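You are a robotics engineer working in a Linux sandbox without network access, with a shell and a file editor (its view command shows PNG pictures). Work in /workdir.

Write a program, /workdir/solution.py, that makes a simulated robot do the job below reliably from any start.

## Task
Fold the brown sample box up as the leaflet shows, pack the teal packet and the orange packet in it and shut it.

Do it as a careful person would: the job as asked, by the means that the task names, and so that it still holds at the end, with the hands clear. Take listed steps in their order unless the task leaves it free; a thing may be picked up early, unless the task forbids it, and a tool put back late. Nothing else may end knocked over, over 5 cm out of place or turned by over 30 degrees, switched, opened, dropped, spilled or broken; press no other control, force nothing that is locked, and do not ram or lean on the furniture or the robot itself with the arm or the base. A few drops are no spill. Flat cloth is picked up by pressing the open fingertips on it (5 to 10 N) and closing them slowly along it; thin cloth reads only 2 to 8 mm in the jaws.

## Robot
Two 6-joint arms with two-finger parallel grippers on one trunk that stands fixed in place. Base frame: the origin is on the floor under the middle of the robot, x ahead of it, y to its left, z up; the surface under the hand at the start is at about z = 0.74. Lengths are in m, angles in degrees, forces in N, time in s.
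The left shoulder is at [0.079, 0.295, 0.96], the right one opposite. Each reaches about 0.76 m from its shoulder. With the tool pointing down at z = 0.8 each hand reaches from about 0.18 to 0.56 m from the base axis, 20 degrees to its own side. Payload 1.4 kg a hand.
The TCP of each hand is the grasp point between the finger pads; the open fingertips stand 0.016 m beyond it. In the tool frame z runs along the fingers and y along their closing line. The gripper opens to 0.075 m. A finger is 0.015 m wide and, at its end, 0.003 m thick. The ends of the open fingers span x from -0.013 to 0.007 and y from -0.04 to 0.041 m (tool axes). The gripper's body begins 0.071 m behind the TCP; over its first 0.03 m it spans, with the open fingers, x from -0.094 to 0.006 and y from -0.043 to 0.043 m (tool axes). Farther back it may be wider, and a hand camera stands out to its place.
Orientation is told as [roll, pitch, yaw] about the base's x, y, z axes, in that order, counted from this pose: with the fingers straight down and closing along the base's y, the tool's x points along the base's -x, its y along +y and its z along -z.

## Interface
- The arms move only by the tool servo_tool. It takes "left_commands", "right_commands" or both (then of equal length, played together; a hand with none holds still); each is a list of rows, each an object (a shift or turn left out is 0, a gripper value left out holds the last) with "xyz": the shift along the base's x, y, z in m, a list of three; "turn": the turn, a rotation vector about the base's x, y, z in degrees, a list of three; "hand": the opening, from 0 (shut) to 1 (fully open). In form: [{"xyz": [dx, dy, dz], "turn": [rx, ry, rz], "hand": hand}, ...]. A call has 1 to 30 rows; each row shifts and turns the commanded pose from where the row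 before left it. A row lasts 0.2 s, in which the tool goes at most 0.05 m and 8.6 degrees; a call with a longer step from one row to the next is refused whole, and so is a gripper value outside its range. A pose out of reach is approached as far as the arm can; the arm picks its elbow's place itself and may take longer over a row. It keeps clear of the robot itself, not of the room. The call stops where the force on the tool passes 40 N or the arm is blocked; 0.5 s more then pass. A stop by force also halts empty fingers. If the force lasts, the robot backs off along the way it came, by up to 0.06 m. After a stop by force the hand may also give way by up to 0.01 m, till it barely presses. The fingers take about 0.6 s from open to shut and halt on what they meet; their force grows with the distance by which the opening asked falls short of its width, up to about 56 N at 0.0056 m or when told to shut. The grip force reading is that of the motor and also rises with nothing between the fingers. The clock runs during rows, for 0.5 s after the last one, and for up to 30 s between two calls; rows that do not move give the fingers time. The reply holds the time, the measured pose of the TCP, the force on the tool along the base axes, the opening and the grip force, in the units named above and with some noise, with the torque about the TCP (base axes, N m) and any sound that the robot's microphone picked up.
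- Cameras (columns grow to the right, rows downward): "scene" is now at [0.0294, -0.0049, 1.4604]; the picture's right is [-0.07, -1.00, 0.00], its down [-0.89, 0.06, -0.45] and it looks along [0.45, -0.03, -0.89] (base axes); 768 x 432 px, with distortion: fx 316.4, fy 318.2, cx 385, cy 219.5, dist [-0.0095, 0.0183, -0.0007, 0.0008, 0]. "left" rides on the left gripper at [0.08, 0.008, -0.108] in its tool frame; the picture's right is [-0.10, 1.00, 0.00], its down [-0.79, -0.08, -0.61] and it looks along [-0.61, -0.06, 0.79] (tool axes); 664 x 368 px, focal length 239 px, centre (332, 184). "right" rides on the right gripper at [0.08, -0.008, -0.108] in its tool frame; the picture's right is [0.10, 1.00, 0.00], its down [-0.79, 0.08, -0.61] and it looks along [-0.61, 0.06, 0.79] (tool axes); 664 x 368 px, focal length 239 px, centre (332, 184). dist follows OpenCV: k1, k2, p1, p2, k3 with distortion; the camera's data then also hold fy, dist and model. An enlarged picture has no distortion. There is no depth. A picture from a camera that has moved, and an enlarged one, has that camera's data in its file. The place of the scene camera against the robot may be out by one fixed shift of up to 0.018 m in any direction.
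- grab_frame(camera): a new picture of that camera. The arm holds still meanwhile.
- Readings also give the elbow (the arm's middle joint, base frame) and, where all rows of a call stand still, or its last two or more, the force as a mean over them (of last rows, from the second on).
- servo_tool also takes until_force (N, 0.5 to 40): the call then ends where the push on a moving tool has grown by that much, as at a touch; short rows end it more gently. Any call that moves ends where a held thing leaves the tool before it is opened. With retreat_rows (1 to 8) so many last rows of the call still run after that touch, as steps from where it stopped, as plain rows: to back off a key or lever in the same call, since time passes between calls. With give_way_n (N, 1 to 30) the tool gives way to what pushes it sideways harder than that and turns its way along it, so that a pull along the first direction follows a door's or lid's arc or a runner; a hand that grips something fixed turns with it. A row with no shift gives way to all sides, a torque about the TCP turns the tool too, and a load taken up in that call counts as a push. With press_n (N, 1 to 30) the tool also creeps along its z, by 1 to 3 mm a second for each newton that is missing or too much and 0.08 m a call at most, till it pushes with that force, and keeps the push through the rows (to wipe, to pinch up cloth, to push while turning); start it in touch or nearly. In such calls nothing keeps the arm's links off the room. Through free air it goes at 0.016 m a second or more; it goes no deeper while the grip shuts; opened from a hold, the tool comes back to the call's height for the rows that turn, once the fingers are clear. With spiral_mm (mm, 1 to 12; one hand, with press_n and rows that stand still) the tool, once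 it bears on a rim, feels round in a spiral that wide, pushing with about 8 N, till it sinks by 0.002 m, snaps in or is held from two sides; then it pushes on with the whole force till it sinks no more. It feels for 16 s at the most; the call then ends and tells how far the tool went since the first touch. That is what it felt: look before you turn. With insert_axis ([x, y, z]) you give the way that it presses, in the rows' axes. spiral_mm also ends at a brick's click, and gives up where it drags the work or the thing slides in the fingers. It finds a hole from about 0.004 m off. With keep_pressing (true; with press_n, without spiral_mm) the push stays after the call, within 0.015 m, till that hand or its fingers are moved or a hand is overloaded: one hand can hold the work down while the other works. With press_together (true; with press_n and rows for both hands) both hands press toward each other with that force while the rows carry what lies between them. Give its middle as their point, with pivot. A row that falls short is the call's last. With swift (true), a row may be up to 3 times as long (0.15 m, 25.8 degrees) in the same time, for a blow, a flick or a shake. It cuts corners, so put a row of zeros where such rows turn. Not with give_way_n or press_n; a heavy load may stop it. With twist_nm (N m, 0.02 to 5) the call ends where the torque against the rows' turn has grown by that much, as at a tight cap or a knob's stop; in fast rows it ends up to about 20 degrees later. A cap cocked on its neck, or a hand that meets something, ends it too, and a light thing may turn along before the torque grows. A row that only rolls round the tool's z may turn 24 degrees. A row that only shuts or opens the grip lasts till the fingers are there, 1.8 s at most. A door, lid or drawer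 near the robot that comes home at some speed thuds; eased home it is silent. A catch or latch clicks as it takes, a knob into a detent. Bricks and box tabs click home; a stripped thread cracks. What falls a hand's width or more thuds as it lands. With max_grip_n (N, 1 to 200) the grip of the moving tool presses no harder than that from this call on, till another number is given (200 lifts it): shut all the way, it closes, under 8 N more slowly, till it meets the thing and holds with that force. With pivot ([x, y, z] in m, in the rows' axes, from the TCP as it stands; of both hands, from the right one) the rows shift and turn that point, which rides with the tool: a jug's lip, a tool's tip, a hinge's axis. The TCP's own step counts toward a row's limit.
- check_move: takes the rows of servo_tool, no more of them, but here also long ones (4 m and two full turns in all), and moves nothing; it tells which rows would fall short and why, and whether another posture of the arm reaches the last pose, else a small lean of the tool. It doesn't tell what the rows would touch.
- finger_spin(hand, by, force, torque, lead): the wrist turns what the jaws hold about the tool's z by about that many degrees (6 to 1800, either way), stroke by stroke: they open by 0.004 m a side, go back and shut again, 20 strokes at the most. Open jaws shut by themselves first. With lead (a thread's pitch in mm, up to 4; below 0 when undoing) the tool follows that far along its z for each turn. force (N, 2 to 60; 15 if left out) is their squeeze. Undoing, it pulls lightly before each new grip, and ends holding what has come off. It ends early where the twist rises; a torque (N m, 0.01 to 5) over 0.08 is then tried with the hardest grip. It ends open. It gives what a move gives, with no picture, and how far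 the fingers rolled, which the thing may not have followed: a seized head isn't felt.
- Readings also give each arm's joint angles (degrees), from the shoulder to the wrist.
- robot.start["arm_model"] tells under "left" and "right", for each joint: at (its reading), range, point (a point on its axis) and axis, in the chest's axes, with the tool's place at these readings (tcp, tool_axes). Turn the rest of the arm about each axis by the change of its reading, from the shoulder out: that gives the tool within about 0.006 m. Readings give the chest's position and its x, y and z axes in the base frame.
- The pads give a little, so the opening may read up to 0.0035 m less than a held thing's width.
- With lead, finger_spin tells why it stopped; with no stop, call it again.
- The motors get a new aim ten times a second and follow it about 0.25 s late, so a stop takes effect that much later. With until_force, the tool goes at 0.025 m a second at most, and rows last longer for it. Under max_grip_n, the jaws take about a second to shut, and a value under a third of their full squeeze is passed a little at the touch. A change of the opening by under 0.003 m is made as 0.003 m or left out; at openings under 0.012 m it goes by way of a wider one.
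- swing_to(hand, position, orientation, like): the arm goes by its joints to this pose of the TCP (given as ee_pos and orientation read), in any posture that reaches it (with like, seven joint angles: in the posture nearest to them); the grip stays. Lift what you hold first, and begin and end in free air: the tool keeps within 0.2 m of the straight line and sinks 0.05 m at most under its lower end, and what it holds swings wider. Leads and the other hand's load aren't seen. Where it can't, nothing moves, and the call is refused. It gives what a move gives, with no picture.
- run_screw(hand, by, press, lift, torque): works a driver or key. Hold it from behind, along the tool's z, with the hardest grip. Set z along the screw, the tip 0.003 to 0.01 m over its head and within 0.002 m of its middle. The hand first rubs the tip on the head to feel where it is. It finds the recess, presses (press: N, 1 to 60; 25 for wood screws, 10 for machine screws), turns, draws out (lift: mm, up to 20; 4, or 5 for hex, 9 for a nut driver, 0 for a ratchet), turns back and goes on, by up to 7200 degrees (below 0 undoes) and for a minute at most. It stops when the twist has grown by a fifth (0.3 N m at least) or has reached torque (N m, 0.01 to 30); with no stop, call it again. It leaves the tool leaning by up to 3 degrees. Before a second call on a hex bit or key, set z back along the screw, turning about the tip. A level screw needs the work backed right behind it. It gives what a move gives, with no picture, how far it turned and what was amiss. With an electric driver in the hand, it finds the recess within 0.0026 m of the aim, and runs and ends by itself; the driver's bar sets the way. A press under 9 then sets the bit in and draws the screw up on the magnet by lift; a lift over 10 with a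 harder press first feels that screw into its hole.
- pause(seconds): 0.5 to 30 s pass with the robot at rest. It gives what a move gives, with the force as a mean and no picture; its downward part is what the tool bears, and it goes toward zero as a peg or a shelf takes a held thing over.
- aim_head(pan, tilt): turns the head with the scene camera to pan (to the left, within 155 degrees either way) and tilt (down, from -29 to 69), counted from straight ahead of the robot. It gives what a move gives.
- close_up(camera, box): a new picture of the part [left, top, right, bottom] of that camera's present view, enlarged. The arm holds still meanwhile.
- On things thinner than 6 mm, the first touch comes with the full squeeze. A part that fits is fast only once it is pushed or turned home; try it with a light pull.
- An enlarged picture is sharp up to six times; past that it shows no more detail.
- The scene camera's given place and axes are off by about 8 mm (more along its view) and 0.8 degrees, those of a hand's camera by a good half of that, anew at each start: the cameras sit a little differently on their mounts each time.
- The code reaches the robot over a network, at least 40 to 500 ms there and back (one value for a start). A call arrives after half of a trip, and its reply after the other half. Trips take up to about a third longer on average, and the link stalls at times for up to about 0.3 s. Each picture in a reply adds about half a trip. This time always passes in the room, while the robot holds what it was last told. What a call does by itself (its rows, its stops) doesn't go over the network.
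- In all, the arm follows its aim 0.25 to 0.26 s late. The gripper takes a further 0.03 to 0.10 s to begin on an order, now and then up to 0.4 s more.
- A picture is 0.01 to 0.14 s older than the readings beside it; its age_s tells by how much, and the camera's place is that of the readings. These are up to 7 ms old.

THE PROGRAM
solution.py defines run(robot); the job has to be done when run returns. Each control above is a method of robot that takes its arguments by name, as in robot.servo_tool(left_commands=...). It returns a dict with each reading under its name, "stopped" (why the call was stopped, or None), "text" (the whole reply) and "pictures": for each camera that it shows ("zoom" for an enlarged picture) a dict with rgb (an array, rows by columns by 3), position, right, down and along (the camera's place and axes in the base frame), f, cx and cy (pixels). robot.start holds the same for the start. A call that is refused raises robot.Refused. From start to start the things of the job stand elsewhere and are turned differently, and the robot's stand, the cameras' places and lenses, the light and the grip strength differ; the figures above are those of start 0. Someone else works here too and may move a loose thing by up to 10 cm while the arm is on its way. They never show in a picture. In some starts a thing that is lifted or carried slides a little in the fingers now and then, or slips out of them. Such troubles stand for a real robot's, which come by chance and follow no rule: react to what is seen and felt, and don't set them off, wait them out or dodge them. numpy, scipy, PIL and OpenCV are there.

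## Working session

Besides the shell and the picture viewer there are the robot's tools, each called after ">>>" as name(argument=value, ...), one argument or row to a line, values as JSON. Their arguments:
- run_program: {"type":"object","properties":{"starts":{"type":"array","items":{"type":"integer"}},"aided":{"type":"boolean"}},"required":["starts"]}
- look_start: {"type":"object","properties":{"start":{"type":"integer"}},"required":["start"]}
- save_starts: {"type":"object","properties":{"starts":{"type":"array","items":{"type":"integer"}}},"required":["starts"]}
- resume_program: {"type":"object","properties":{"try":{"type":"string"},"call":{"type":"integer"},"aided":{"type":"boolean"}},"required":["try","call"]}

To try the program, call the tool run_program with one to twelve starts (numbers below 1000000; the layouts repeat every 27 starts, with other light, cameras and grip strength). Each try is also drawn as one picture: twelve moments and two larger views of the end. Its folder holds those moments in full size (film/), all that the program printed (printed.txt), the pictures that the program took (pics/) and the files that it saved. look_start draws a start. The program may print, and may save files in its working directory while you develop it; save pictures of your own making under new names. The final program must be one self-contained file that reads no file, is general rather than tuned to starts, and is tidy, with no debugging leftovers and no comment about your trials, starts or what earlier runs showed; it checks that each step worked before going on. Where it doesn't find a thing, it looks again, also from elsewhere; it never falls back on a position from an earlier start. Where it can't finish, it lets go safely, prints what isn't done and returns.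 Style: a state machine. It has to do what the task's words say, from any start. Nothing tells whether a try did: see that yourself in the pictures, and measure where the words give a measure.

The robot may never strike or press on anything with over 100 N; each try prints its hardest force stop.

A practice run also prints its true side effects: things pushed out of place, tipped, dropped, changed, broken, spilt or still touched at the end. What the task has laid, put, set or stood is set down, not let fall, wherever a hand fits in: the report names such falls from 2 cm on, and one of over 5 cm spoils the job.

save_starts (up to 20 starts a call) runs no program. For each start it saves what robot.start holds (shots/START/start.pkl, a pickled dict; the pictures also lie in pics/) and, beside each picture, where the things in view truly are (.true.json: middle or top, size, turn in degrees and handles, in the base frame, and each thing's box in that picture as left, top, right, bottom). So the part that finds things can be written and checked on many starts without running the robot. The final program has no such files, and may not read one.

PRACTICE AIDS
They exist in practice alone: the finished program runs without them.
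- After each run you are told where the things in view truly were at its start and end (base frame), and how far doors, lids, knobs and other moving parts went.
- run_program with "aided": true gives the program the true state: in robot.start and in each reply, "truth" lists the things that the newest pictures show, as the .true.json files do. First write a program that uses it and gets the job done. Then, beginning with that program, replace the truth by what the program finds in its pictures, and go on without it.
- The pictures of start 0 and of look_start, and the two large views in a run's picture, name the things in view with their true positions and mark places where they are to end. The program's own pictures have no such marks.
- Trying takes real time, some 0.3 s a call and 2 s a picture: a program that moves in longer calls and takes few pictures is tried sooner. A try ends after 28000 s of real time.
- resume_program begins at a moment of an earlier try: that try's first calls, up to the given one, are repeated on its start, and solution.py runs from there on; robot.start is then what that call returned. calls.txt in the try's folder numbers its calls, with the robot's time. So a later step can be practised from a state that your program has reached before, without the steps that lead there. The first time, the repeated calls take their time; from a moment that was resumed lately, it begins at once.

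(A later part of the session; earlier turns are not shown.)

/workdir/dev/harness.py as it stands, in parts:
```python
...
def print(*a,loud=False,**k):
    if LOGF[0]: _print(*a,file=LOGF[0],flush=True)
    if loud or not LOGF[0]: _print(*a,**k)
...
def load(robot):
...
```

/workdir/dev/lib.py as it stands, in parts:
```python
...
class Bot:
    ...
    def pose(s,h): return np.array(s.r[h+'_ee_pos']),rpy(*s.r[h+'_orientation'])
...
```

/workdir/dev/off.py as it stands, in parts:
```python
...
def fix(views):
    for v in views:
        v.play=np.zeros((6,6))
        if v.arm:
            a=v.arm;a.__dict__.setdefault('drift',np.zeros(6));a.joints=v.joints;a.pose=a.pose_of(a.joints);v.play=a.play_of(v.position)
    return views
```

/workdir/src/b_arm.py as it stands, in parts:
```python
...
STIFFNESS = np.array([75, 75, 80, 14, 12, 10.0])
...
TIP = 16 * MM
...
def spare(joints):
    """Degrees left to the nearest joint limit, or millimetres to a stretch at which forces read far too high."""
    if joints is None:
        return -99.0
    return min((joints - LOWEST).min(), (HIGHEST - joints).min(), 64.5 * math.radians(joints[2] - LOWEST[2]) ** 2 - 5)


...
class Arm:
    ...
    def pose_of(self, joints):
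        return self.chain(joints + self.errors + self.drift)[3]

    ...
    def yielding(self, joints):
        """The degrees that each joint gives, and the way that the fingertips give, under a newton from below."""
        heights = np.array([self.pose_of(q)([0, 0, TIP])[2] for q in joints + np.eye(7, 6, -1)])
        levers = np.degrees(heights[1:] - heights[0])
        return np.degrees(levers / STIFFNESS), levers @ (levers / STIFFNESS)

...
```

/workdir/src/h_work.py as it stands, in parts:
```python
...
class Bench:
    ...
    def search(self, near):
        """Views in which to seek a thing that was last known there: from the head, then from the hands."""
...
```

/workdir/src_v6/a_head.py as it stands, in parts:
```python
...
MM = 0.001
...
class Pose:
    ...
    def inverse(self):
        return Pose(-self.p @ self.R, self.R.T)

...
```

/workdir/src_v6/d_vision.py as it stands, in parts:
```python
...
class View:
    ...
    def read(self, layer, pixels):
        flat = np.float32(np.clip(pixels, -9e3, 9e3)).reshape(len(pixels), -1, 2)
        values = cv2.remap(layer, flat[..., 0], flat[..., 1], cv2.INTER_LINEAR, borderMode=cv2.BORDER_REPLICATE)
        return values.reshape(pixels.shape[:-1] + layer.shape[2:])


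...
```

```bash
cd /workdir && cat > /tmp/k1.py <<'E'
exec(open('/workdir/dev/off.py').read())
import re
def K(arm,q):
    P=np.array([arm.pose_of(x)([0,0,TIP]) for x in q+np.eye(7,6,-1)]);J=np.degrees(P[1:]-P[0]).T
    return np.linalg.inv(J@np.diag(1/STIFFNESS)@J.T)
def show(f,tag):
    views=pickle.load(open(f,'rb'))[0];fix(views)
    e=pickle.load(open(f,'rb'))[1]
    v=max(views[1:],key=lambda v:e.pose.inverse()(v.arm.pose_of(v.joints).p)[1])
    k=K(v.arm,v.joints);print(tag,f[14:],v.arm.name,v.joints.round(),'spare',round(spare(v.joints)),'F26',(k[:,2]*.026).round(),'give',(v.arm.yielding(v.joints)[1]/MM).round(1),'yaw',round(e.yaw))
for f in ['095_start104/obs_0623','095_start104/obs_0820','095_start84/obs_0635']: show(f'/workdir/runs/{f}.pkl','BAD')
for run in sorted(glob.glob('/workdir/runs/094*')):
    log=open(run+'/log.txt').read().split('\n')
    k=[i for i,l in enumerate(log) if ' L [' in l][0]
    n=[int(re.search(r'\[(\d+)\]',l)[1]) for l in log[:k] if ' look ' in l][-1]
    show(f'{run}/obs_{n:04d}.pkl','ok')
E
python3 /tmp/k1.py; for s in 77 82; do grep -B8 -A3 "TROUBLE.*out of reach" runs/095_start$s/log.txt | cut -c1-200; done; sed -n '/=== 546/,$p' runs/095_start107/log.txt | cut -c1-200 | head; grep -n "^5[4-5][0-9]" runs/095_start107/calls.txt | cut -c1-220
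```

```text
BAD 095_start104/obs_0623.pkl right [ 10.   9. 153.   5.   1.  85.] spare 22 F26 [-19. -18.  60.] give 1.6 yaw 150
BAD 095_start104/obs_0820.pkl right [ 38.  16. 141.  26.  -0. -66.] spare 34 F26 [-7.  3. 38.] give 0.9 yaw 149
BAD 095_start84/obs_0635.pkl right [ 25.  11. 148.  19.   1. -79.] spare 27 F26 [-10.   5.  47.] give 0.8 yaw 150
 [613] insist [2. 4. 4.] lead 0 (459,-66) yaw -151.7 tilt 9 s+=88 fe+=89 be+=89 s-=88 fe-=89 be-=93 f=88 t=71 i=81 b=2 l=6
 [615] L [0 0] l [-22 -47  18] [-22 -49  14] [88, 90, 88, 71, 91] [-6 10  1] 6
 [615] insist [0. 2. 4.] lead 0 (459,-65) yaw -151.8 tilt 6 s+=88 fe+=90 be+=89 s-=88 fe-=90 be-=93 f=88 t=71 i=91 b=3 l=3
   !! 617 servo_tool ['stopped in row 2 (left hand): the held thing left the tool; the comman']
 [619] squeezed 0.0095 0.01 3.3 [90.0, 69.4, 110.5]
 [622] squeezed 0.0 0.0088 31.0 [90.4, 69.4, 110.6]
 [627] look m=0.54/273 moved 4,0 err 0.9 11.5 1.4 t=82/69 i=98/111 l[-1,,2,-1] r[,2,,0,-1]
   !! 633 servo_tool ["right OOR: row 1 (row 1: the arm would meet the robot's body; short by 0.012 m and 3.0 degrees)"]
TROUBLE [633] lock_front: a move led out of reach ['press_tabs', 'new', 'bear_down', 'new', 'drive', 'play', 'after_shortfall']
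     l err [-0.8  1.2 -2.3] [ 0.3  0.4 -0.3] w 0.0088 F [-3.4, 2.8, 1.0]
     r err [0. 0. 0.] [0. 0. 0.] w 0.0 F [-2.3, -1.0, 5.5]
lock_front: a move led out of reach
   !! 642 servo_tool ["right OOR: row 1 (row 1: the arm would meet the robot's body; short by 0.003 m and 1.0 degrees)"]
   !! 643 servo_tool ["right OOR: row 1 (row 1: the arm would meet the robot's body; short by 0.004 m and 1.0 degrees)"]
   !! 644 servo_tool ["right OOR: row 1 (row 1: the arm would meet the robot's body; short by 0.004 m and 1.0 degrees)"]
 [645] bear 28 [-3.9, 4.2, 17.4] [ 91. -83.   1.] (386,-150) yaw -136.2 be+=90 be-=87
 [647] squeezed 0.013 0.0128 0.1 [89.5, 78.3, 100.6]
 [649] squeezed 0.0095 0.0128 0.0 [89.5, 78.6, 100.4]
 [651] squeezed 0.0 0.0086 38.2 [90.3, 79.1, 101.3]
   !! 652 servo_tool ["right OOR: row 1 (row 1: the arm would meet the robot's body; short by 0.014 m and 4.0 degrees)"]
TROUBLE [652] lock_front: a move led out of reach ['press_tabs', 'new', 'bear_down', 'new', 'drive', 'play', 'after_shortfall']
     l err [-3.1  0.6 10.4] [0.4 0.3 0.1] w 0.0086 F [2.4, -2.9, 0.7]
     r err [0. 0. 0.] [0. 0. 0.] w 0.0 F [-2.9, 2.6, 17.4]
lock_front: a move led out of reach
=== 546 t=1462 real=1823 recover (425,-77) yaw 162.3 s+=82 fe+=119 be+=88 s-=81 fe-=118 be-=92 f=93 t=68 i=9
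   !! 552 servo_tool ['heard: thud, thud']
 [561] look m=0.05/514 moved 55,24 err -240.4 263.8 -60.9 be+=82/88 f=97/40 t=88/34 i=88/0 l[1,0,1] r[1,0,0]
TROUBLE [561] recover: the carton does not look as it should ['look']
     l err [ 0.6 -4.4  1.8] [ 0.1 -0.4 -0. ] w 0.0749 F [1.1, -0.1, 1.2]
     r err [ 2.  -1.  -3.4] [ 0.1 -0.8 -0.1] w 0.0749 F [3.4, -0.8, 0.4]
recover: the carton does not look as it should
=== 561 t=1502 real=1891 recover (436,-478) yaw -169.0 s+=81 fe+=90 be+=88 s-=81 fe-=91 be-=91 f=40 t=34 b=-2
 [572] look m=0.16/89 moved 2,1 err -347.1 133.1 130.6 be+=82/88 f=28/40 t=4/34 i=4/0 
TROUBLE [572] recover: the carton does not look as it should ['look']
540:540 1455.6 s servo_tool
541:541 1456.7 s servo_tool
542:542 1457.9 s servo_tool
543:543 1458.9 s servo_tool
544:544 1459.9 s servo_tool
545:545 1461.3 s servo_tool
546:546 1462.3 s servo_tool
547:547 1464.1 s servo_tool
548:548 1465.7 s servo_tool
549:549 1467.1 s servo_tool
550:550 1468.5 s servo_tool
551:551 1474.1 s servo_tool
552:552 1477.7 s servo_tool
553:553 1478.7 s swing_to
554:554 1479.8 s swing_to
555:555 1480.0 s grab_frame
556:556 1480.8 s close_up
557:557 1492.7 s servo_tool
558:558 1502.0 s servo_tool
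559:559 1502.3 s close_upTraceback (most recent call last):
  File "/tmp/k1.py", line 15, in <module>
    n=[int(re.search(r'\[(\d+)\]',l)[1]) for l in log[:k] if ' look ' in l][-1]
      ~~~~~~~~~~~~~~~~~~~~~~~~~~~~~~~~~~~~~~~~~~~~~~~~~~~~~~~~~~~~~~~~~~~~~^^^^
IndexError: list index out of range
```

```bash
cd /workdir && ls runs/095_start107/film; grep " L \|=== " runs/095_start107/log.txt | sed -n '/lock_front/,$p' | head -32 | cut -c1-150; sed -i 's/^    k=\[i for i,l in enumerate(log) if . L \[. in l\]\[0\]/    k=[i for i,l in enumerate(log) if "] L [" in l][0]/' /tmp/k1.py; python3 /tmp/k1.py
```

```text
00_0s.png
01_59s.png
02_103s.png
03_163s.png
04_270s.png
05_419s.png
06_629s.png
07_975s.png
08_1145s.png
09_1432s.png
10_1540s.png
11_1609s.png
=== 510 t=1403 real=1756 lock_front (423,-76) yaw 163.3 s+=80 fe+=88 be+=88 s-=81 fe-=90 be-=92 f=48
 [524] L [0 0] l [  22 -180   71] [  22 -180   71] [80, 88, 48, 1, 1] [-3  0 -1] 0
 [525] L [0 0] l [  21 -181   32] [  23 -181   30] [80, 88, 48, 1, 1] [2 0 2] 0
 [526] L [0 0] l [  21 -179   33] [  24 -180   29] [80, 88, 48, 1, 1] [0 0 2] 0
 [527] L [0 0] l [  25 -168   46] [  26 -168   46] [80, 88, 48, 1, 1] [-1  0 -3] 0
 [528] L [0 0] l [  24 -167   49] [  22 -167   51] [80, 88, 48, 1, 1] [ 0 -2 -5] 0
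 [529] L [0 0] l [  23 -151   66] [  20 -148   68] [80, 88, 56, 1, 1] [-1 -2 -5] 0
 [530] L [0 0] l [  22 -129   77] [  20 -124   79] [80, 88, 69, 2, 2] [ 9 -4  1] 1
 [531] L [0 0] l [  21 -104   83] [  20 -100   83] [80, 88, 82, 4, 3] [ 7 -4  0] 0
 [532] L [0 0] l [ 21 -81  87] [ 21 -76  86] [80, 91, 91, 5, 5] [ 5 -5  0] 3
 [533] L [0 0] l [ 21 -78  83] [ 23 -64  81] [80, 98, 92, 8, 6] [ 3 -6  2] 0
 [534] L [0 0] l [ 22 -73  83] [ 24 -55  80] [80, 106, 93, 11, 8] [ 4 -7  1] 0
 [535] L [0 0] l [ 21 -65  78] [ 24 -43  73] [80, 114, 94, 23, 12] [ 3 -7  3] 0
 [536] L [0 0] l [ 21 -55  69] [ 25 -33  63] [79, 120, 95, 48, 12] [ 4 -7  5] 0
 [537] L [0 0] l [ 21 -52  63] [ 25 -28  53] [79, 123, 95, 60, 12] [ 4 -7  5] 0
 [538] L [0 0] l [ 21 -51  62] [ 26 -26  38] [78, 124, 95, 60, 12] [ 4 -5 12] 0
 [539] L [0 0] l [ 22 -51  61] [ 26 -25  26] [78, 124, 95, 61, 12] [  8 -10  17] 0
 [540] L [0 0] l [ 21 -50  60] [ 26 -24  14] [79, 124, 95, 62, 13] [ 12 -11  22] 0
 [541] L [0 0] l [ 21 -51  59] [ 26 -28   9] [80, 125, 95, 63, 13] [ 14 -10  24] 0
 [542] L [0 0] l [ 20 -52  58] [ 26 -32  -2] [80, 126, 95, 64, 14] [12 -5 31] 0
 [543] L [-1  0] l [ 20 -52  57] [ 26 -35  -3] [81, 126, 95, 65, 14] [ 9 -6 27] 0
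 [544] L [-1  0] l [ 19 -53  57] [ 26 -37  -4] [81, 126, 94, 66, 14] [11 -5 26] 0
=== 546 t=1462 real=1823 recover (425,-77) yaw 162.3 s+=82 fe+=119 be+=88 s-=81 fe-=118 be-=92 f=93 t=68 i=9
=== 561 t=1502 real=1891 recover (436,-478) yaw -169.0 s+=81 fe+=90 be+=88 s-=81 fe-=91 be-=91 f=40 t=34 b=-2
=== 572 t=1533 real=1931 recover (436,-478) yaw -169.0 s+=81 fe+=90 be+=88 s-=81 fe-=91 be-=91 f=40 t=34 b=-2
=== 583 t=1551 real=1957 recover (436,-478) yaw -169.0 s+=81 fe+=90 be+=88 s-=81 fe-=91 be-=91 f=40 t=34 b=-2
=== 594 t=1570 real=1984 recover (436,-478) yaw -169.0 s+=81 fe+=90 be+=88 s-=81 fe-=91 be-=91 f=40 t=34 b=-2
=== 605 t=1589 real=2008 recover (436,-478) yaw -169.0 s+=81 fe+=90 be+=88 s-=81 fe-=91 be-=91 f=40 t=34 b=-2
=== 616 t=1608 real=2044 recover (436,-478) yaw -169.0 s+=81 fe+=90 be+=88 s-=81 fe-=91 be-=91 f=40 t=34 b=-2
BAD 095_start104/obs_0623.pkl right [ 10.   9. 153.   5.   1.  85.] spare 22 F26 [-19. -18.  60.] give 1.6 yaw 150
BAD 095_start104/obs_0820.pkl right [ 38.  16. 141.  26.  -0. -66.] spare 34 F26 [-7.  3. 38.] give 0.9 yaw 149
BAD 095_start84/obs_0635.pkl right [ 25.  11. 148.  19.   1. -79.] spare 27 F26 [-10.   5.  47.] give 0.8 yaw 150
ok 094_start59/obs_0393.pkl right [  6.  38. 104.  41.  -1.  25.] spare 47 F26 [-2. -1. 16.] give 1.8 yaw 164
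ok 094_start60/obs_0392.pkl right [19. 55. 72. 56. -0. 17.] spare 32 F26 [-2. -1. 10.] give 2.7 yaw -135
ok 094_start61/obs_0404.pkl right [  3.  38. 105.  39.   0.  18.] spare 49 F26 [-2. -1. 16.] give 1.7 yaw 165
ok 094_start63/obs_0431.pkl right [  8.  47.  86.  48.   1. 101.] spare 17 F26 [-3. -2. 12.] give 3.1 yaw -135
ok 094_start64/obs_0393.pkl right [ 11.  39. 102.  42.   2.  30.] spare 46 F26 [-2. -2. 15.] give 1.9 yaw 164
ok 094_start65/obs_0392.pkl right [  5.  39. 101.  37.   1.  22.] spare 51 F26 [-2. -1. 15.] give 1.9 yaw 165
ok 094_start67/obs_0394.pkl right [ 19.  31. 117.  34.   2.  76.] spare 42 F26 [-2. -4. 19.] give 1.7 yaw 166
ok 094_start73/obs_0391.pkl right [  9.  40. 100.  30.   6.  10.] spare 58 F26 [-4. -3. 14.] give 2.6 yaw -136
ok 094_start74/obs_0423.pkl right [  2.  29. 120.  31.   2.  30.] spare 55 F26 [-2. -2. 22.] give 1.3 yaw 150
ok 094_start76/obs_0336.pkl right [18. 56. 69. 57. -0. 20.] spare 31 F26 [-1. -1. 10.] give 2.8 yaw -135
ok 094_start77/obs_0481.pkl right [  7.  40. 100.  30.   9.   9.] spare 58 F26 [-4. -3. 15.] give 2.6 yaw -135
ok 094_start80/obs_0398.pkl right [15. 66. 51. 65. -1. 19.] spare 22 F26 [-1. -1.  9.] give 3.2 yaw -135
```

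View /workdir/runs/095_start107/film.png

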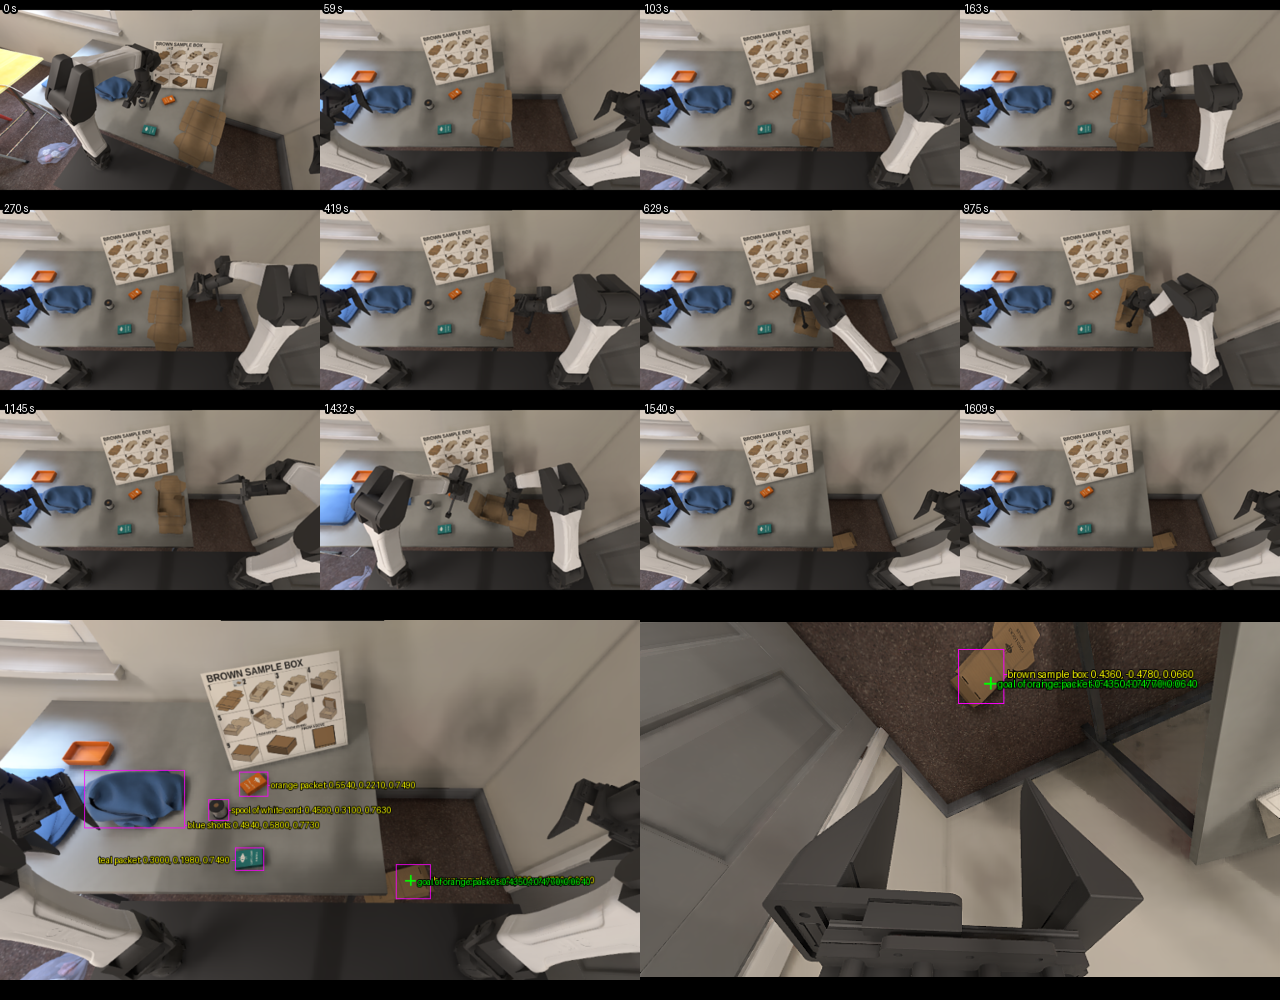

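```bash
cd /workdir && wc -l src/*.py && cat src/a_head.py src/b_arm.py src/c_model.py
```

```text
   106 src/a_head.py
   242 src/b_arm.py
   152 src/c_model.py
   284 src/d_vision.py
   179 src/e_find.py
   308 src/f_rig.py
   179 src/g_plan.py
   336 src/h_work.py
   822 src/i_job.py
  2608 total
import itertools
import math
import re
from collections import Counter
from contextlib import suppress

import cv2
import numpy as np
from scipy.optimize import least_squares
from scipy.spatial import ConvexHull, cKDTree
from scipy.spatial.distance import cdist
from scipy.spatial.transform import Rotation

ACROSS, ALONG, UP = np.eye(3)
TABLE = 0.74
MM = 0.001


class Trouble(Exception):
    """A step did not go as planned."""


# ---------------------------------------------------------------- geometry

def unit(v):
    v = np.asarray(v, float)
    return v / np.linalg.norm(v)


def capped(v, most):
    return v * min(1.0, most / (np.linalg.norm(v) + 1e-9))


def twist(vector):
    return cv2.Rodrigues(np.array(vector, float))[0]


def twist_of(R):
    return Rotation.from_matrix(R).as_rotvec()


def turn(axis, degrees):
    return twist(unit(axis) * np.radians(degrees))


def heading(v):
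    return np.degrees(np.arctan2(v[1], v[0]))


def toward(degrees):
    return turn(UP, degrees)[:, 0]


def wrap(degrees):
    return (degrees + 180.0) % 360.0 - 180.0


def axes(z, y):
    """Tool axes with the fingers along z, closing as nearly along y as can be."""
    z = unit(z)
    y = unit(y - z * (z @ np.asarray(y, float)))
    return np.column_stack([np.cross(y, z), y, z])


def steps(start, end, size):
    """Even steps of at most that size, with both ends."""
    return np.linspace(start, end, 1 + max(1, math.ceil(np.abs(np.subtract(end, start)).max() / size)))


class Pose:
    """A place with axes, or the rigid motion that leads there."""

    def __init__(self, p=(0, 0, 0), R=np.eye(3)):
        self.p, self.R = np.array(p, float), np.array(R, float)

    @classmethod
    def about(cls, point, axis, degrees):
        R = turn(axis, degrees)
        return cls(point - R @ point, R)

    def __call__(self, points):
        return np.asarray(points) @ self.R.T + self.p

    def __matmul__(self, other):
        return Pose(self(other.p), self.R @ other.R)

    def __add__(self, shift):
        return Pose(self.p + shift, self.R)

    def inverse(self):
        return Pose(-self.p @ self.R, self.R.T)

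    def back(self, distance):
        return self + -distance * self.R[:, 2]

    def apart(self, other):
        """Distance (m) and angle (degrees) to another pose."""
        cosine = ((self.R * other.R).sum() - 1) / 2
        return np.linalg.norm(self.p - other.p), math.degrees(math.acos(min(1.0, max(-1.0, cosine))))

    def line_to(self, other, size=8 * MM):
        """Poses along the straight way to another, without this one."""
        distance, angle = self.apart(other)
        spin = twist_of(other.R @ self.R.T)
        return [Pose(self.p + (other.p - self.p) * t, twist(spin * t) @ self.R)
                for t in steps(0, 1, 1 / max(distance / size, angle / 4, 1))[1:]]


# ---------------------------------------------------------------- the arms

UPPER_ARM, FOREARM, WRIST, ELBOW_SET = 0.264, 0.25225, 0.074, 103.755
WRIST_IN_TOOL = np.array([-0.044, 0.0, -0.16625])
LOWEST = np.array([-120, -88, 14, -88, -88, -118.0])
HIGHEST = np.array([120, 118, 175, 88, 88, 118.0])
INSIDE = np.array([0.5, 0.5, 11, 0.5, 0.5, 0.5])
DRAWING_IN = np.array([0, -0.49, 1, -0.51, 0, 0])
FRICTION_LAG = np.array([0.25, 0.85, 0.55, 0.5, 0.5, 0.35])
GREATEST_LAG = 2.8
STIFFNESS = np.array([75, 75, 80, 14, 12, 10.0])
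LINK_RADII = np.array([42, 46, 60, 72, 56, 46, 42, 42, 50, 44, 36, 40, 40]) * MM
BALL = np.array([unit(v) for v in itertools.product((-1, 0, 1), repeat=3) if any(v)])
TIP = 16 * MM
WIDE = 75 * MM


class Solid:
    """A convex piece of the hand, from rectangles (z, x from, x to, y from, y to) in mm along the tool."""

    def __init__(self, *sections):
        self.corners = np.array([[x, y, z] for z, x0, x1, y0, y1 in sections
                                 for x in (x0, x1) for y in (y0, y1)]) * MM
        self.planes = np.unique(ConvexHull(self.corners).equations.round(6), axis=0)
        self.skin = np.unique(np.vstack([steps(a, b, 12 * MM) for a, b in itertools.combinations(self.corners, 2)
                                         if (np.abs(np.array([a, b]) @ self.planes[:, :3].T + self.planes[:, 3])
                                             < 1e-5).all(0).sum() > 1]).round(4), axis=0)

    def gap(self, points):
        return (self.planes[:, :3] @ points.T + self.planes[:, 3:]).max(0).min(initial=1.0)


FINGER = [Solid((16, -5, 7, 0, 3), (-19, -38, 7, 0, 15.7)), Solid((-19, -38, 7, 0, 15.7), (-71, -94, 7, 0, 35))]
BODY = [Solid((-71, -94, 6, -43, 43), (-101, -94, 6, -43, 43)),
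        Solid((-101, -94, -12, -31, 31), (-118, -94, -12, -31, 31)),
        Solid((-118, -75, -13, -31, 31), (-200, -75, -13, -31, 31)),
        Solid((-90, 62, 100, -24, 24), (-130, 62, 100, -24, 24)),
        Solid((-105, -13, 70, -16, 16), (-130, -13, 70, -16, 16))]
FINGER_SKIN, BODY_SKIN = (np.vstack([solid.skin for solid in solids]) for solids in (FINGER, BODY))


def hand_skin(pose, opening):
    finger = FINGER_SKIN + [0, opening / 2, 0]
    return pose(np.vstack([finger, finger * [1, -1, 1], BODY_SKIN]))


def hand_gaps(pose, opening, points):
    """How far the points keep from the fingers and from the rest of the hand."""
    local = (points - pose.p) @ pose.R
    local = local[(np.abs(local - [0, 0, -0.09]) < [0.14, 0.11, 0.15]).all(1)]
    beside = np.column_stack([local[:, 0], np.abs(local[:, 1]) - opening / 2, local[:, 2]])
    return min(solid.gap(beside) for solid in FINGER), min(solid.gap(local) for solid in BODY)


def tips_at(point, R):
    """The tool pose that has the middle of the fingertips at the point."""
    return Pose(point, R).back(TIP)


def spare(joints):
    """Degrees left to the nearest joint limit, or millimetres to a stretch at which forces read far too high."""
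    if joints is None:
        return -99.0
    return min((joints - LOWEST).min(), (HIGHEST - joints).min(), 64.5 * math.radians(joints[2] - LOWEST[2]) ** 2 - 5)


def bounded(joints):
    """These joints brought inside their limits, with the arm drawn in if it is stretched."""
    return np.clip(joints + max(0.0, (LOWEST + INSIDE - joints)[2]) * DRAWING_IN, LOWEST + INSIDE, HIGHEST - INSIDE)


def rows_between(start, end):
    shift, spin = end.p - start.p, np.degrees(twist_of(end.R @ start.R.T))
    count = 1 + int(max(np.linalg.norm(shift) / 0.048, np.linalg.norm(spin) / 8.4))
    return [{"xyz": (shift / count).tolist(), "turn": (spin / count).tolist()} for _ in range(count)]


class Arm:
    """One arm: its kinematics, the errors found in its readings, and what it was last told.

    Joints (degrees) are azimuth, shoulder, elbow, wrist pitch, wrist side and roll, as they read.
    Poses are true ones unless they are called read.
    """

    def __init__(self, name, reply):
        self.name = name
        self.side = 1 if name == "left" else -1
        self.foot = np.array([0.06, 0.3 * self.side, 0.96])
        self.errors, self.drift = np.zeros(6), np.zeros(6)
        self.mount = Pose()
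        self.edges = np.array([-FRICTION_LAG, FRICTION_LAG])
        self.take(reply)
        self.opening = min(self.width, WIDE)
        self.holds = False
        self.mishaps = []
        self.forget_aim()

    def take(self, reply):
        turned = Rotation.from_euler("xyz", reply[self.name + "_orientation"], degrees=True).as_matrix()
        self.read = Pose(reply[self.name + "_ee_pos"], turned @ np.diag([-1.0, 1.0, -1.0]))
        self.joints = self.solve(self.read, stretch=True)
        self.pose = self.pose_of(self.joints)
        self.width = reply[self.name + "_gripper_width"]

    def forget_aim(self):
        self.aim, self.wanted, self.way = self.read, self.joints, np.zeros(6)

    @property
    def goal(self):
        return self.pose_of(self.wanted)

    def chain(self, joints):
        """Elbow, end of the forearm, wrist centre and tool pose."""
        azimuth, shoulder, elbow, pitch, side, roll = np.radians(joints)
        ahead = np.array([math.cos(azimuth), math.sin(azimuth), 0.0])
        left = np.array([-ahead[1], ahead[0], 0.0])

        def rising(angle):
            return ahead * math.cos(angle) + UP * math.sin(angle)

        slope = math.pi / 2 - shoulder - elbow - pitch
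        first = self.foot + 0.02 * ahead + UPPER_ARM * rising(math.pi / 2 - shoulder)
        second = first + FOREARM * rising(math.radians(ELBOW_SET) - shoulder - elbow)
        centre = second + WRIST * rising(slope)
        z = rising(slope) * math.cos(side) + left * math.sin(side)
        x, y = rising(slope - math.pi / 2), left * math.cos(side) - rising(slope) * math.sin(side)
        R = np.array([x * math.cos(roll) + y * math.sin(roll), y * math.cos(roll) - x * math.sin(roll), z]).T
        return first, second, centre, Pose(centre - R @ WRIST_IN_TOOL, R)

    def solve(self, pose, stretch=False):
        """The joints for a read pose, or None where it is too far."""
        w = pose(WRIST_IN_TOOL) - self.foot
        azimuth = math.atan2(w[1], w[0])
        ahead = np.array([math.cos(azimuth), math.sin(azimuth), 0.0])
        x, y, z = pose.R.T
        side = math.asin(min(1.0, max(-1.0, z[1] * ahead[0] - z[0] * ahead[1])))
        slope = math.atan2(z[2], z @ ahead)
        slope -= 2 * math.pi * (slope > math.pi / 2)
        out, high = w @ ahead - 0.02 - WRIST * math.cos(slope), w[2] - WRIST * math.sin(slope)
        span = math.hypot(out, high)
        cosine = (UPPER_ARM ** 2 + span ** 2 - FOREARM ** 2) / (2 * UPPER_ARM * span)
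        if cosine > 1 and not stretch:
            return None
        upper = math.atan2(high, out) + math.acos(min(1.0, cosine))
        fore = math.atan2(high - UPPER_ARM * math.sin(upper), out - UPPER_ARM * math.cos(upper))
        plain = ahead * math.sin(slope) - UP * math.cos(slope)
        set_off = math.radians(ELBOW_SET - 90)
        return np.degrees([azimuth, math.pi / 2 - upper, set_off + upper - fore, fore - set_off - slope, side,
                           math.atan2(-y @ plain, x @ plain)])

    def pose_of(self, joints):
        return self.chain(joints + self.errors + self.drift)[3]

    def joints_for(self, pose, stretch=False):
        joints = self.solve(pose, stretch)
        return None if joints is None else joints - self.errors - self.drift

    def trust(self, joints):
        """A rating that is low near the postures in which this arm has just had trouble."""
        return min((0.3 + np.abs(joints - posture).max() / 30 for posture in self.mishaps), default=2.0)

    def drifted(self, drift):
        """Note by how much the joints are off, in this posture, beyond their usual errors."""
        self.drift = drift
        self.pose = self.pose_of(self.joints)

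    def play_of(self, point):
        """The shift of a point that rides on the tool, and the tool's turn, for a degree of each joint."""
        motions = [self.pose_of(self.joints + joint) @ self.pose.inverse() for joint in np.eye(6)]
        return np.transpose([[*(motion(point) - point), *twist_of(motion.R)] for motion in motions])

    def yielding(self, joints):
        """The degrees that each joint gives, and the way that the fingertips give, under a newton from below."""
        heights = np.array([self.pose_of(q)([0, 0, TIP])[2] for q in joints + np.eye(7, 6, -1)])
        levers = np.degrees(heights[1:] - heights[0])
        return np.degrees(levers / STIFFNESS), levers @ (levers / STIFFNESS)

    def path_through(self, poses, tolerance=0.015):
        """The joints along straight lines through the poses, or as near to them as the arm gets."""
        poses = [self.goal, *poses]
        poses = [pose for a, b in zip(poses, poses[1:]) for pose in a.line_to(b)]
        path = [bounded(self.joints_for(pose, stretch=True)) for pose in poses]
        if any(self.pose_of(joints).apart(pose)[0] > tolerance for joints, pose in zip(path, poses)):
            raise Trouble(f"the {self.name} arm cannot reach that far")
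        return path

    def links(self, joints):
        """Points along the middle of the arm, from above the elbow to the motor that stands out from the wrist."""
        elbow, end, centre, _ = self.chain(joints + self.errors + self.drift)
        square = turn(toward(joints[0] + 90), -90)
        knee = elbow + (end - elbow) * 0.14 + square @ (end - elbow) * 0.17
        motor = centre + square @ (centre - end)
        return np.vstack([np.linspace(self.foot, elbow, 6)[3:], np.linspace(knee, end, 6),
                          np.linspace(end, centre, 3)[1:], np.linspace(centre, motor, 3)[1:]])

    def bodies(self, joints, opening):
        """The hand and forearm, each convex piece as a set of points."""
        fingers = [(solid.skin + [0, opening / 2, 0]) * [1, s, 1] for solid in FINGER for s in (1, -1)]
        pose, balls = self.pose_of(joints), self.links(joints)[:, None] + LINK_RADII[:, None, None] * BALL
        return [pose(piece) for piece in fingers + [solid.skin for solid in BODY]] + list(np.hstack([balls[1:], balls[:-1]]))

    def rows_to(self, joints):
        """The rows (mostly one) that bring the arm to these joints, led ahead by what friction holds back."""
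        self.way = np.clip(self.way + (joints - self.wanted) / 0.15, -1, 1)
        self.wanted = joints
        lead = self.edges.mean(0) + self.way * (self.edges[1] - self.edges[0]) / 2
        before, self.aim = self.aim, self.chain(np.clip(joints + lead, LOWEST, HIGHEST))[3]
        return rows_between(before, self.aim)

    def aim_before(self, rest):
        """Where the arm aims while these of its rows are still to be run."""
        aim = self.aim
        for row in rest[::-1]:
            aim = Pose(aim.p - row["xyz"], twist(-np.radians(row["turn"])) @ aim.R)
        return aim

    def rows_back(self, rest):
        """After a stop: the rows to where the rest of the rows begin, and that rest."""
        return rows_between(self.read, self.aim_before(rest)) + rest

    def fall_short(self, rest, distance, angle):
        """Note that the row before this rest has fallen short by so much, and so will the rest."""
        aim = self.aim_before(rest)
        spin = capped(twist_of(self.read.R @ aim.R.T), math.radians(angle))
        self.aim = Pose(self.aim.p + capped(self.read.p - aim.p, distance), twist(spin) @ self.aim.R)

    def learn_lag(self, free):
        """Note how far each joint stopped short, and turn those that went too far.

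        In an arm that moves freely, a lag beyond what friction makes tells that the robot aims elsewhere.
        """
        lag = self.solve(self.aim, stretch=True) - self.joints
        if free and np.abs(lag).max() > GREATEST_LAG:
            lag = lag * GREATEST_LAG / np.abs(lag).max() / 2
            self.aim = self.chain(self.joints + lag)[3]
        for edge, sign in zip(self.edges, (-1, 1)):
            sliding = self.way * sign > 0.9
            edge[sliding] = np.clip(lag, sign * FRICTION_LAG - 1.2, sign * FRICTION_LAG + 1.2)[sliding]
        short = self.wanted - self.joints
        self.way = np.where(np.abs(short) > 0.07, np.sign(short), 0.8 * self.way)

# ---------------------------------------------------------------- the carton

HALF = 1.5 * MM


class Panel:
    """One flat part of the blank. Its outline (mm) starts and ends at its hinge."""

    def __init__(self, parent, outward, outline):
        self.parent = parent
        self.outline = np.array([[x, y, 0.0] for x, y in outline]) * MM
        self.pivot = (self.outline[0] + self.outline[-1]) / 2
        self.outward = np.array([*outward, 0.0])
        self.axis = np.cross(self.outward, UP)
        hull = cv2.convexHull(np.float32(outline))[:, 0] * MM
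        along = np.roll(hull, -1, 0) - hull
        self.normals = along[:, ::-1] * [1, -1] / np.linalg.norm(along, axis=1)[:, None]
        self.offsets = (self.normals * hull).sum(1)
        low, high = self.outline.min(0), self.outline.max(0)
        grid = np.array([[x, y, 0.0] for x in steps(low[0], high[0], 7 * MM) for y in steps(low[1], high[1], 7 * MM)])
        rim = [steps(a, b, 5 * MM) for a, b in zip(self.outline, self.outline[1:])]
        self.dots = np.vstack([grid[self.covers(grid, -MM)], *rim])

    def covers(self, flat, rim=0.0):
        return (flat[:, :2] @ self.normals.T - self.offsets).max(1) < rim


def blank():
    """The blank with x to its right, y toward the lid and the middle of the base at the origin."""
    def even(half):
        return half + [(-x, y) for x, y in half[::-1]]

    panels = {"base": Panel(None, (0, 0), even([(71.5, -61.5), (71.5, 61.5)]))}
    for s, tag in ((1, "+"), (-1, "-")):
        def sided(points):
            return [(s * x, y) for x, y in points]

        side = "side" + tag
        panels[side] = Panel("base", (s, 0), sided([(71.5, -58.3), (118.5, -58.3), (118.5, 58.3), (71.5, 58.3)]))
        panels["front ear" + tag] = Panel(side, (0, -1), sided(
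            [(74.1, -58.3), (74.1, -117.6), (106.5, -117.6), (116.8, -98), (116.8, -58.3)]))
        panels["back ear" + tag] = Panel(side, (0, 1), sided(
            [(74.1, 58.3), (74.1, 114), (106.8, 114), (116.8, 94), (116.8, 58.3)]))
    panels["front"] = Panel("base", (0, -1), even([(72.6, -61.5), (72.6, -109.6)]))
    panels["top"] = Panel("front", (0, -1), even([(68.3, -109.6), (68.3, -116.5)]))
    panels["inner"] = Panel("top", (0, -1), even(
        [(65.3, -116.5), (65.3, -161.5), (56, -161.5), (54, -164.5), (23.5, -164.5), (21.5, -161.5)]))
    panels["back"] = Panel("base", (0, 1), even([(71.1, 61.5), (71.1, 109.6)]))
    panels["lid"] = Panel("back", (0, 1), even([(67.2, 109.6), (67.2, 222.7)]))
    panels["flap"] = Panel("lid", (0, 1), even([(61.5, 222.7), (50.6, 262.3)]))
    for s, tag in ((1, "+"), (-1, "-")):
        panels["wing" + tag] = Panel("lid", (s, 0), [(s * x, y) for x, y in [
            (67.2, 115.8), (74.2, 117.4), (83.2, 123.4), (93.3, 136.4), (106.5, 160.5), (106.5, 200.7), (67.2, 216)]])
    return panels


PANELS = blank()
NAMES = list(PANELS)
HINGES = NAMES[1:]
SIDES, WINGS = ["side+", "side-"], ["wing+", "wing-"]
EARS = ["back ear-", "back ear+", "front ear-", "front ear+"]
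SLOTS = [np.array([[s * 20.7, -57, 0], [s * 57, -57, 0], [s * 57, -52.4, 0], [s * 20.7, -52.4, 0]]) * MM
         for s in (1, -1)]


def carried_by(name):
    """The panel and all that hangs on it."""
    found = [name]
    for other in NAMES:
        if PANELS[other].parent in found:
            found.append(other)
    return found


class Carton:
    """Where the base lies and how far (degrees) each crease is folded."""

    def __init__(self, pose, angles=None):
        self.pose = pose
        self.angles = {**dict.fromkeys(HINGES, 0.0), **(angles or {})}
        self.frames = {"base": pose}
        for name in HINGES:
            panel = PANELS[name]
            self.frames[name] = self.frames[panel.parent] @ Pose.about(panel.pivot, panel.axis, self.angles[name])

    @classmethod
    def lying(cls, x, y, yaw, angles=None):
        return cls(Pose([x, y, TABLE + HALF], turn(UP, yaw)), angles)

    @property
    def yaw(self):
        return heading(self.pose.R[:, 0])

    @property
    def tilt(self):
        return math.degrees(math.acos(min(1.0, self.pose.R[2, 2])))

    @property
    def gape(self):
        """How far (degrees) the lid stands above the level of the base."""
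        return 180 - self.angles["back"] - self.angles["lid"]

    def bent(self, angles):
        return Carton(self.pose, {**self.angles, **angles})

    def moved(self, motion):
        return Carton(motion @ self.pose, self.angles)

    def at(self, x, y, z=0.0):
        return self.on("base", x, y, z)

    def on(self, name, x, y, z=0.0):
        """The place in the room of a point (mm) given on the flat blank."""
        return self.frames[name](np.array([x, y, z]) * MM)

    def hinge(self, name):
        """The middle and the axis of a crease in the room."""
        return self.frames[name](PANELS[name].pivot), self.frames[name].R @ PANELS[name].axis

    def corners(self, names=NAMES):
        return np.vstack([self.frames[n](PANELS[n].outline) for n in names])

    def dots(self, names=NAMES):
        return np.vstack([self.frames[n](PANELS[n].dots) for n in names])

    def pitched(self, y, degrees):
        """Tipped about the line across the blank at y (mm); above 0 the front rises."""
        return self.moved(Pose.about(self.at(0, y), -self.pose.R[:, 0], degrees))

    def laid(self):
        return Carton.lying(*self.pose.p[:2], self.yaw, self.angles)

    def resting(self, tipped):
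        """On the table with its back crease where it is: on its base, or tipped onto its back wall."""
        flat = self.laid()
        flat = flat.moved(Pose((self.at(0, 61.5) - flat.at(0, 61.5)) * [1, 1, 0]))
        return flat.pitched(61.5, self.angles["back"]) if tipped else flat


def between(start, end, share=1.0, size=20.0):
    """Cartons along the way from one to another, some millimetres or degrees apart."""
    spin = twist_of(end.pose.R @ start.pose.R.T)
    a, b = (np.array(list(carton.angles.values())) for carton in (start, end))
    distance, angle = start.pose.apart(end.pose)
    span = max(distance / MM / 2, angle, np.abs(b - a).max(), 1.0)
    return [Carton(Pose(start.pose.p + (end.pose.p - start.pose.p) * t, twist(spin * t) @ start.pose.R),
                   dict(zip(HINGES, a + (b - a) * t))) for t in steps(0, share, size / span)]


def through(cartons, size=20.0):
    return cartons[:1] + [c for a, b in zip(cartons, cartons[1:]) for c in between(a, b, size=size)[1:]]
```

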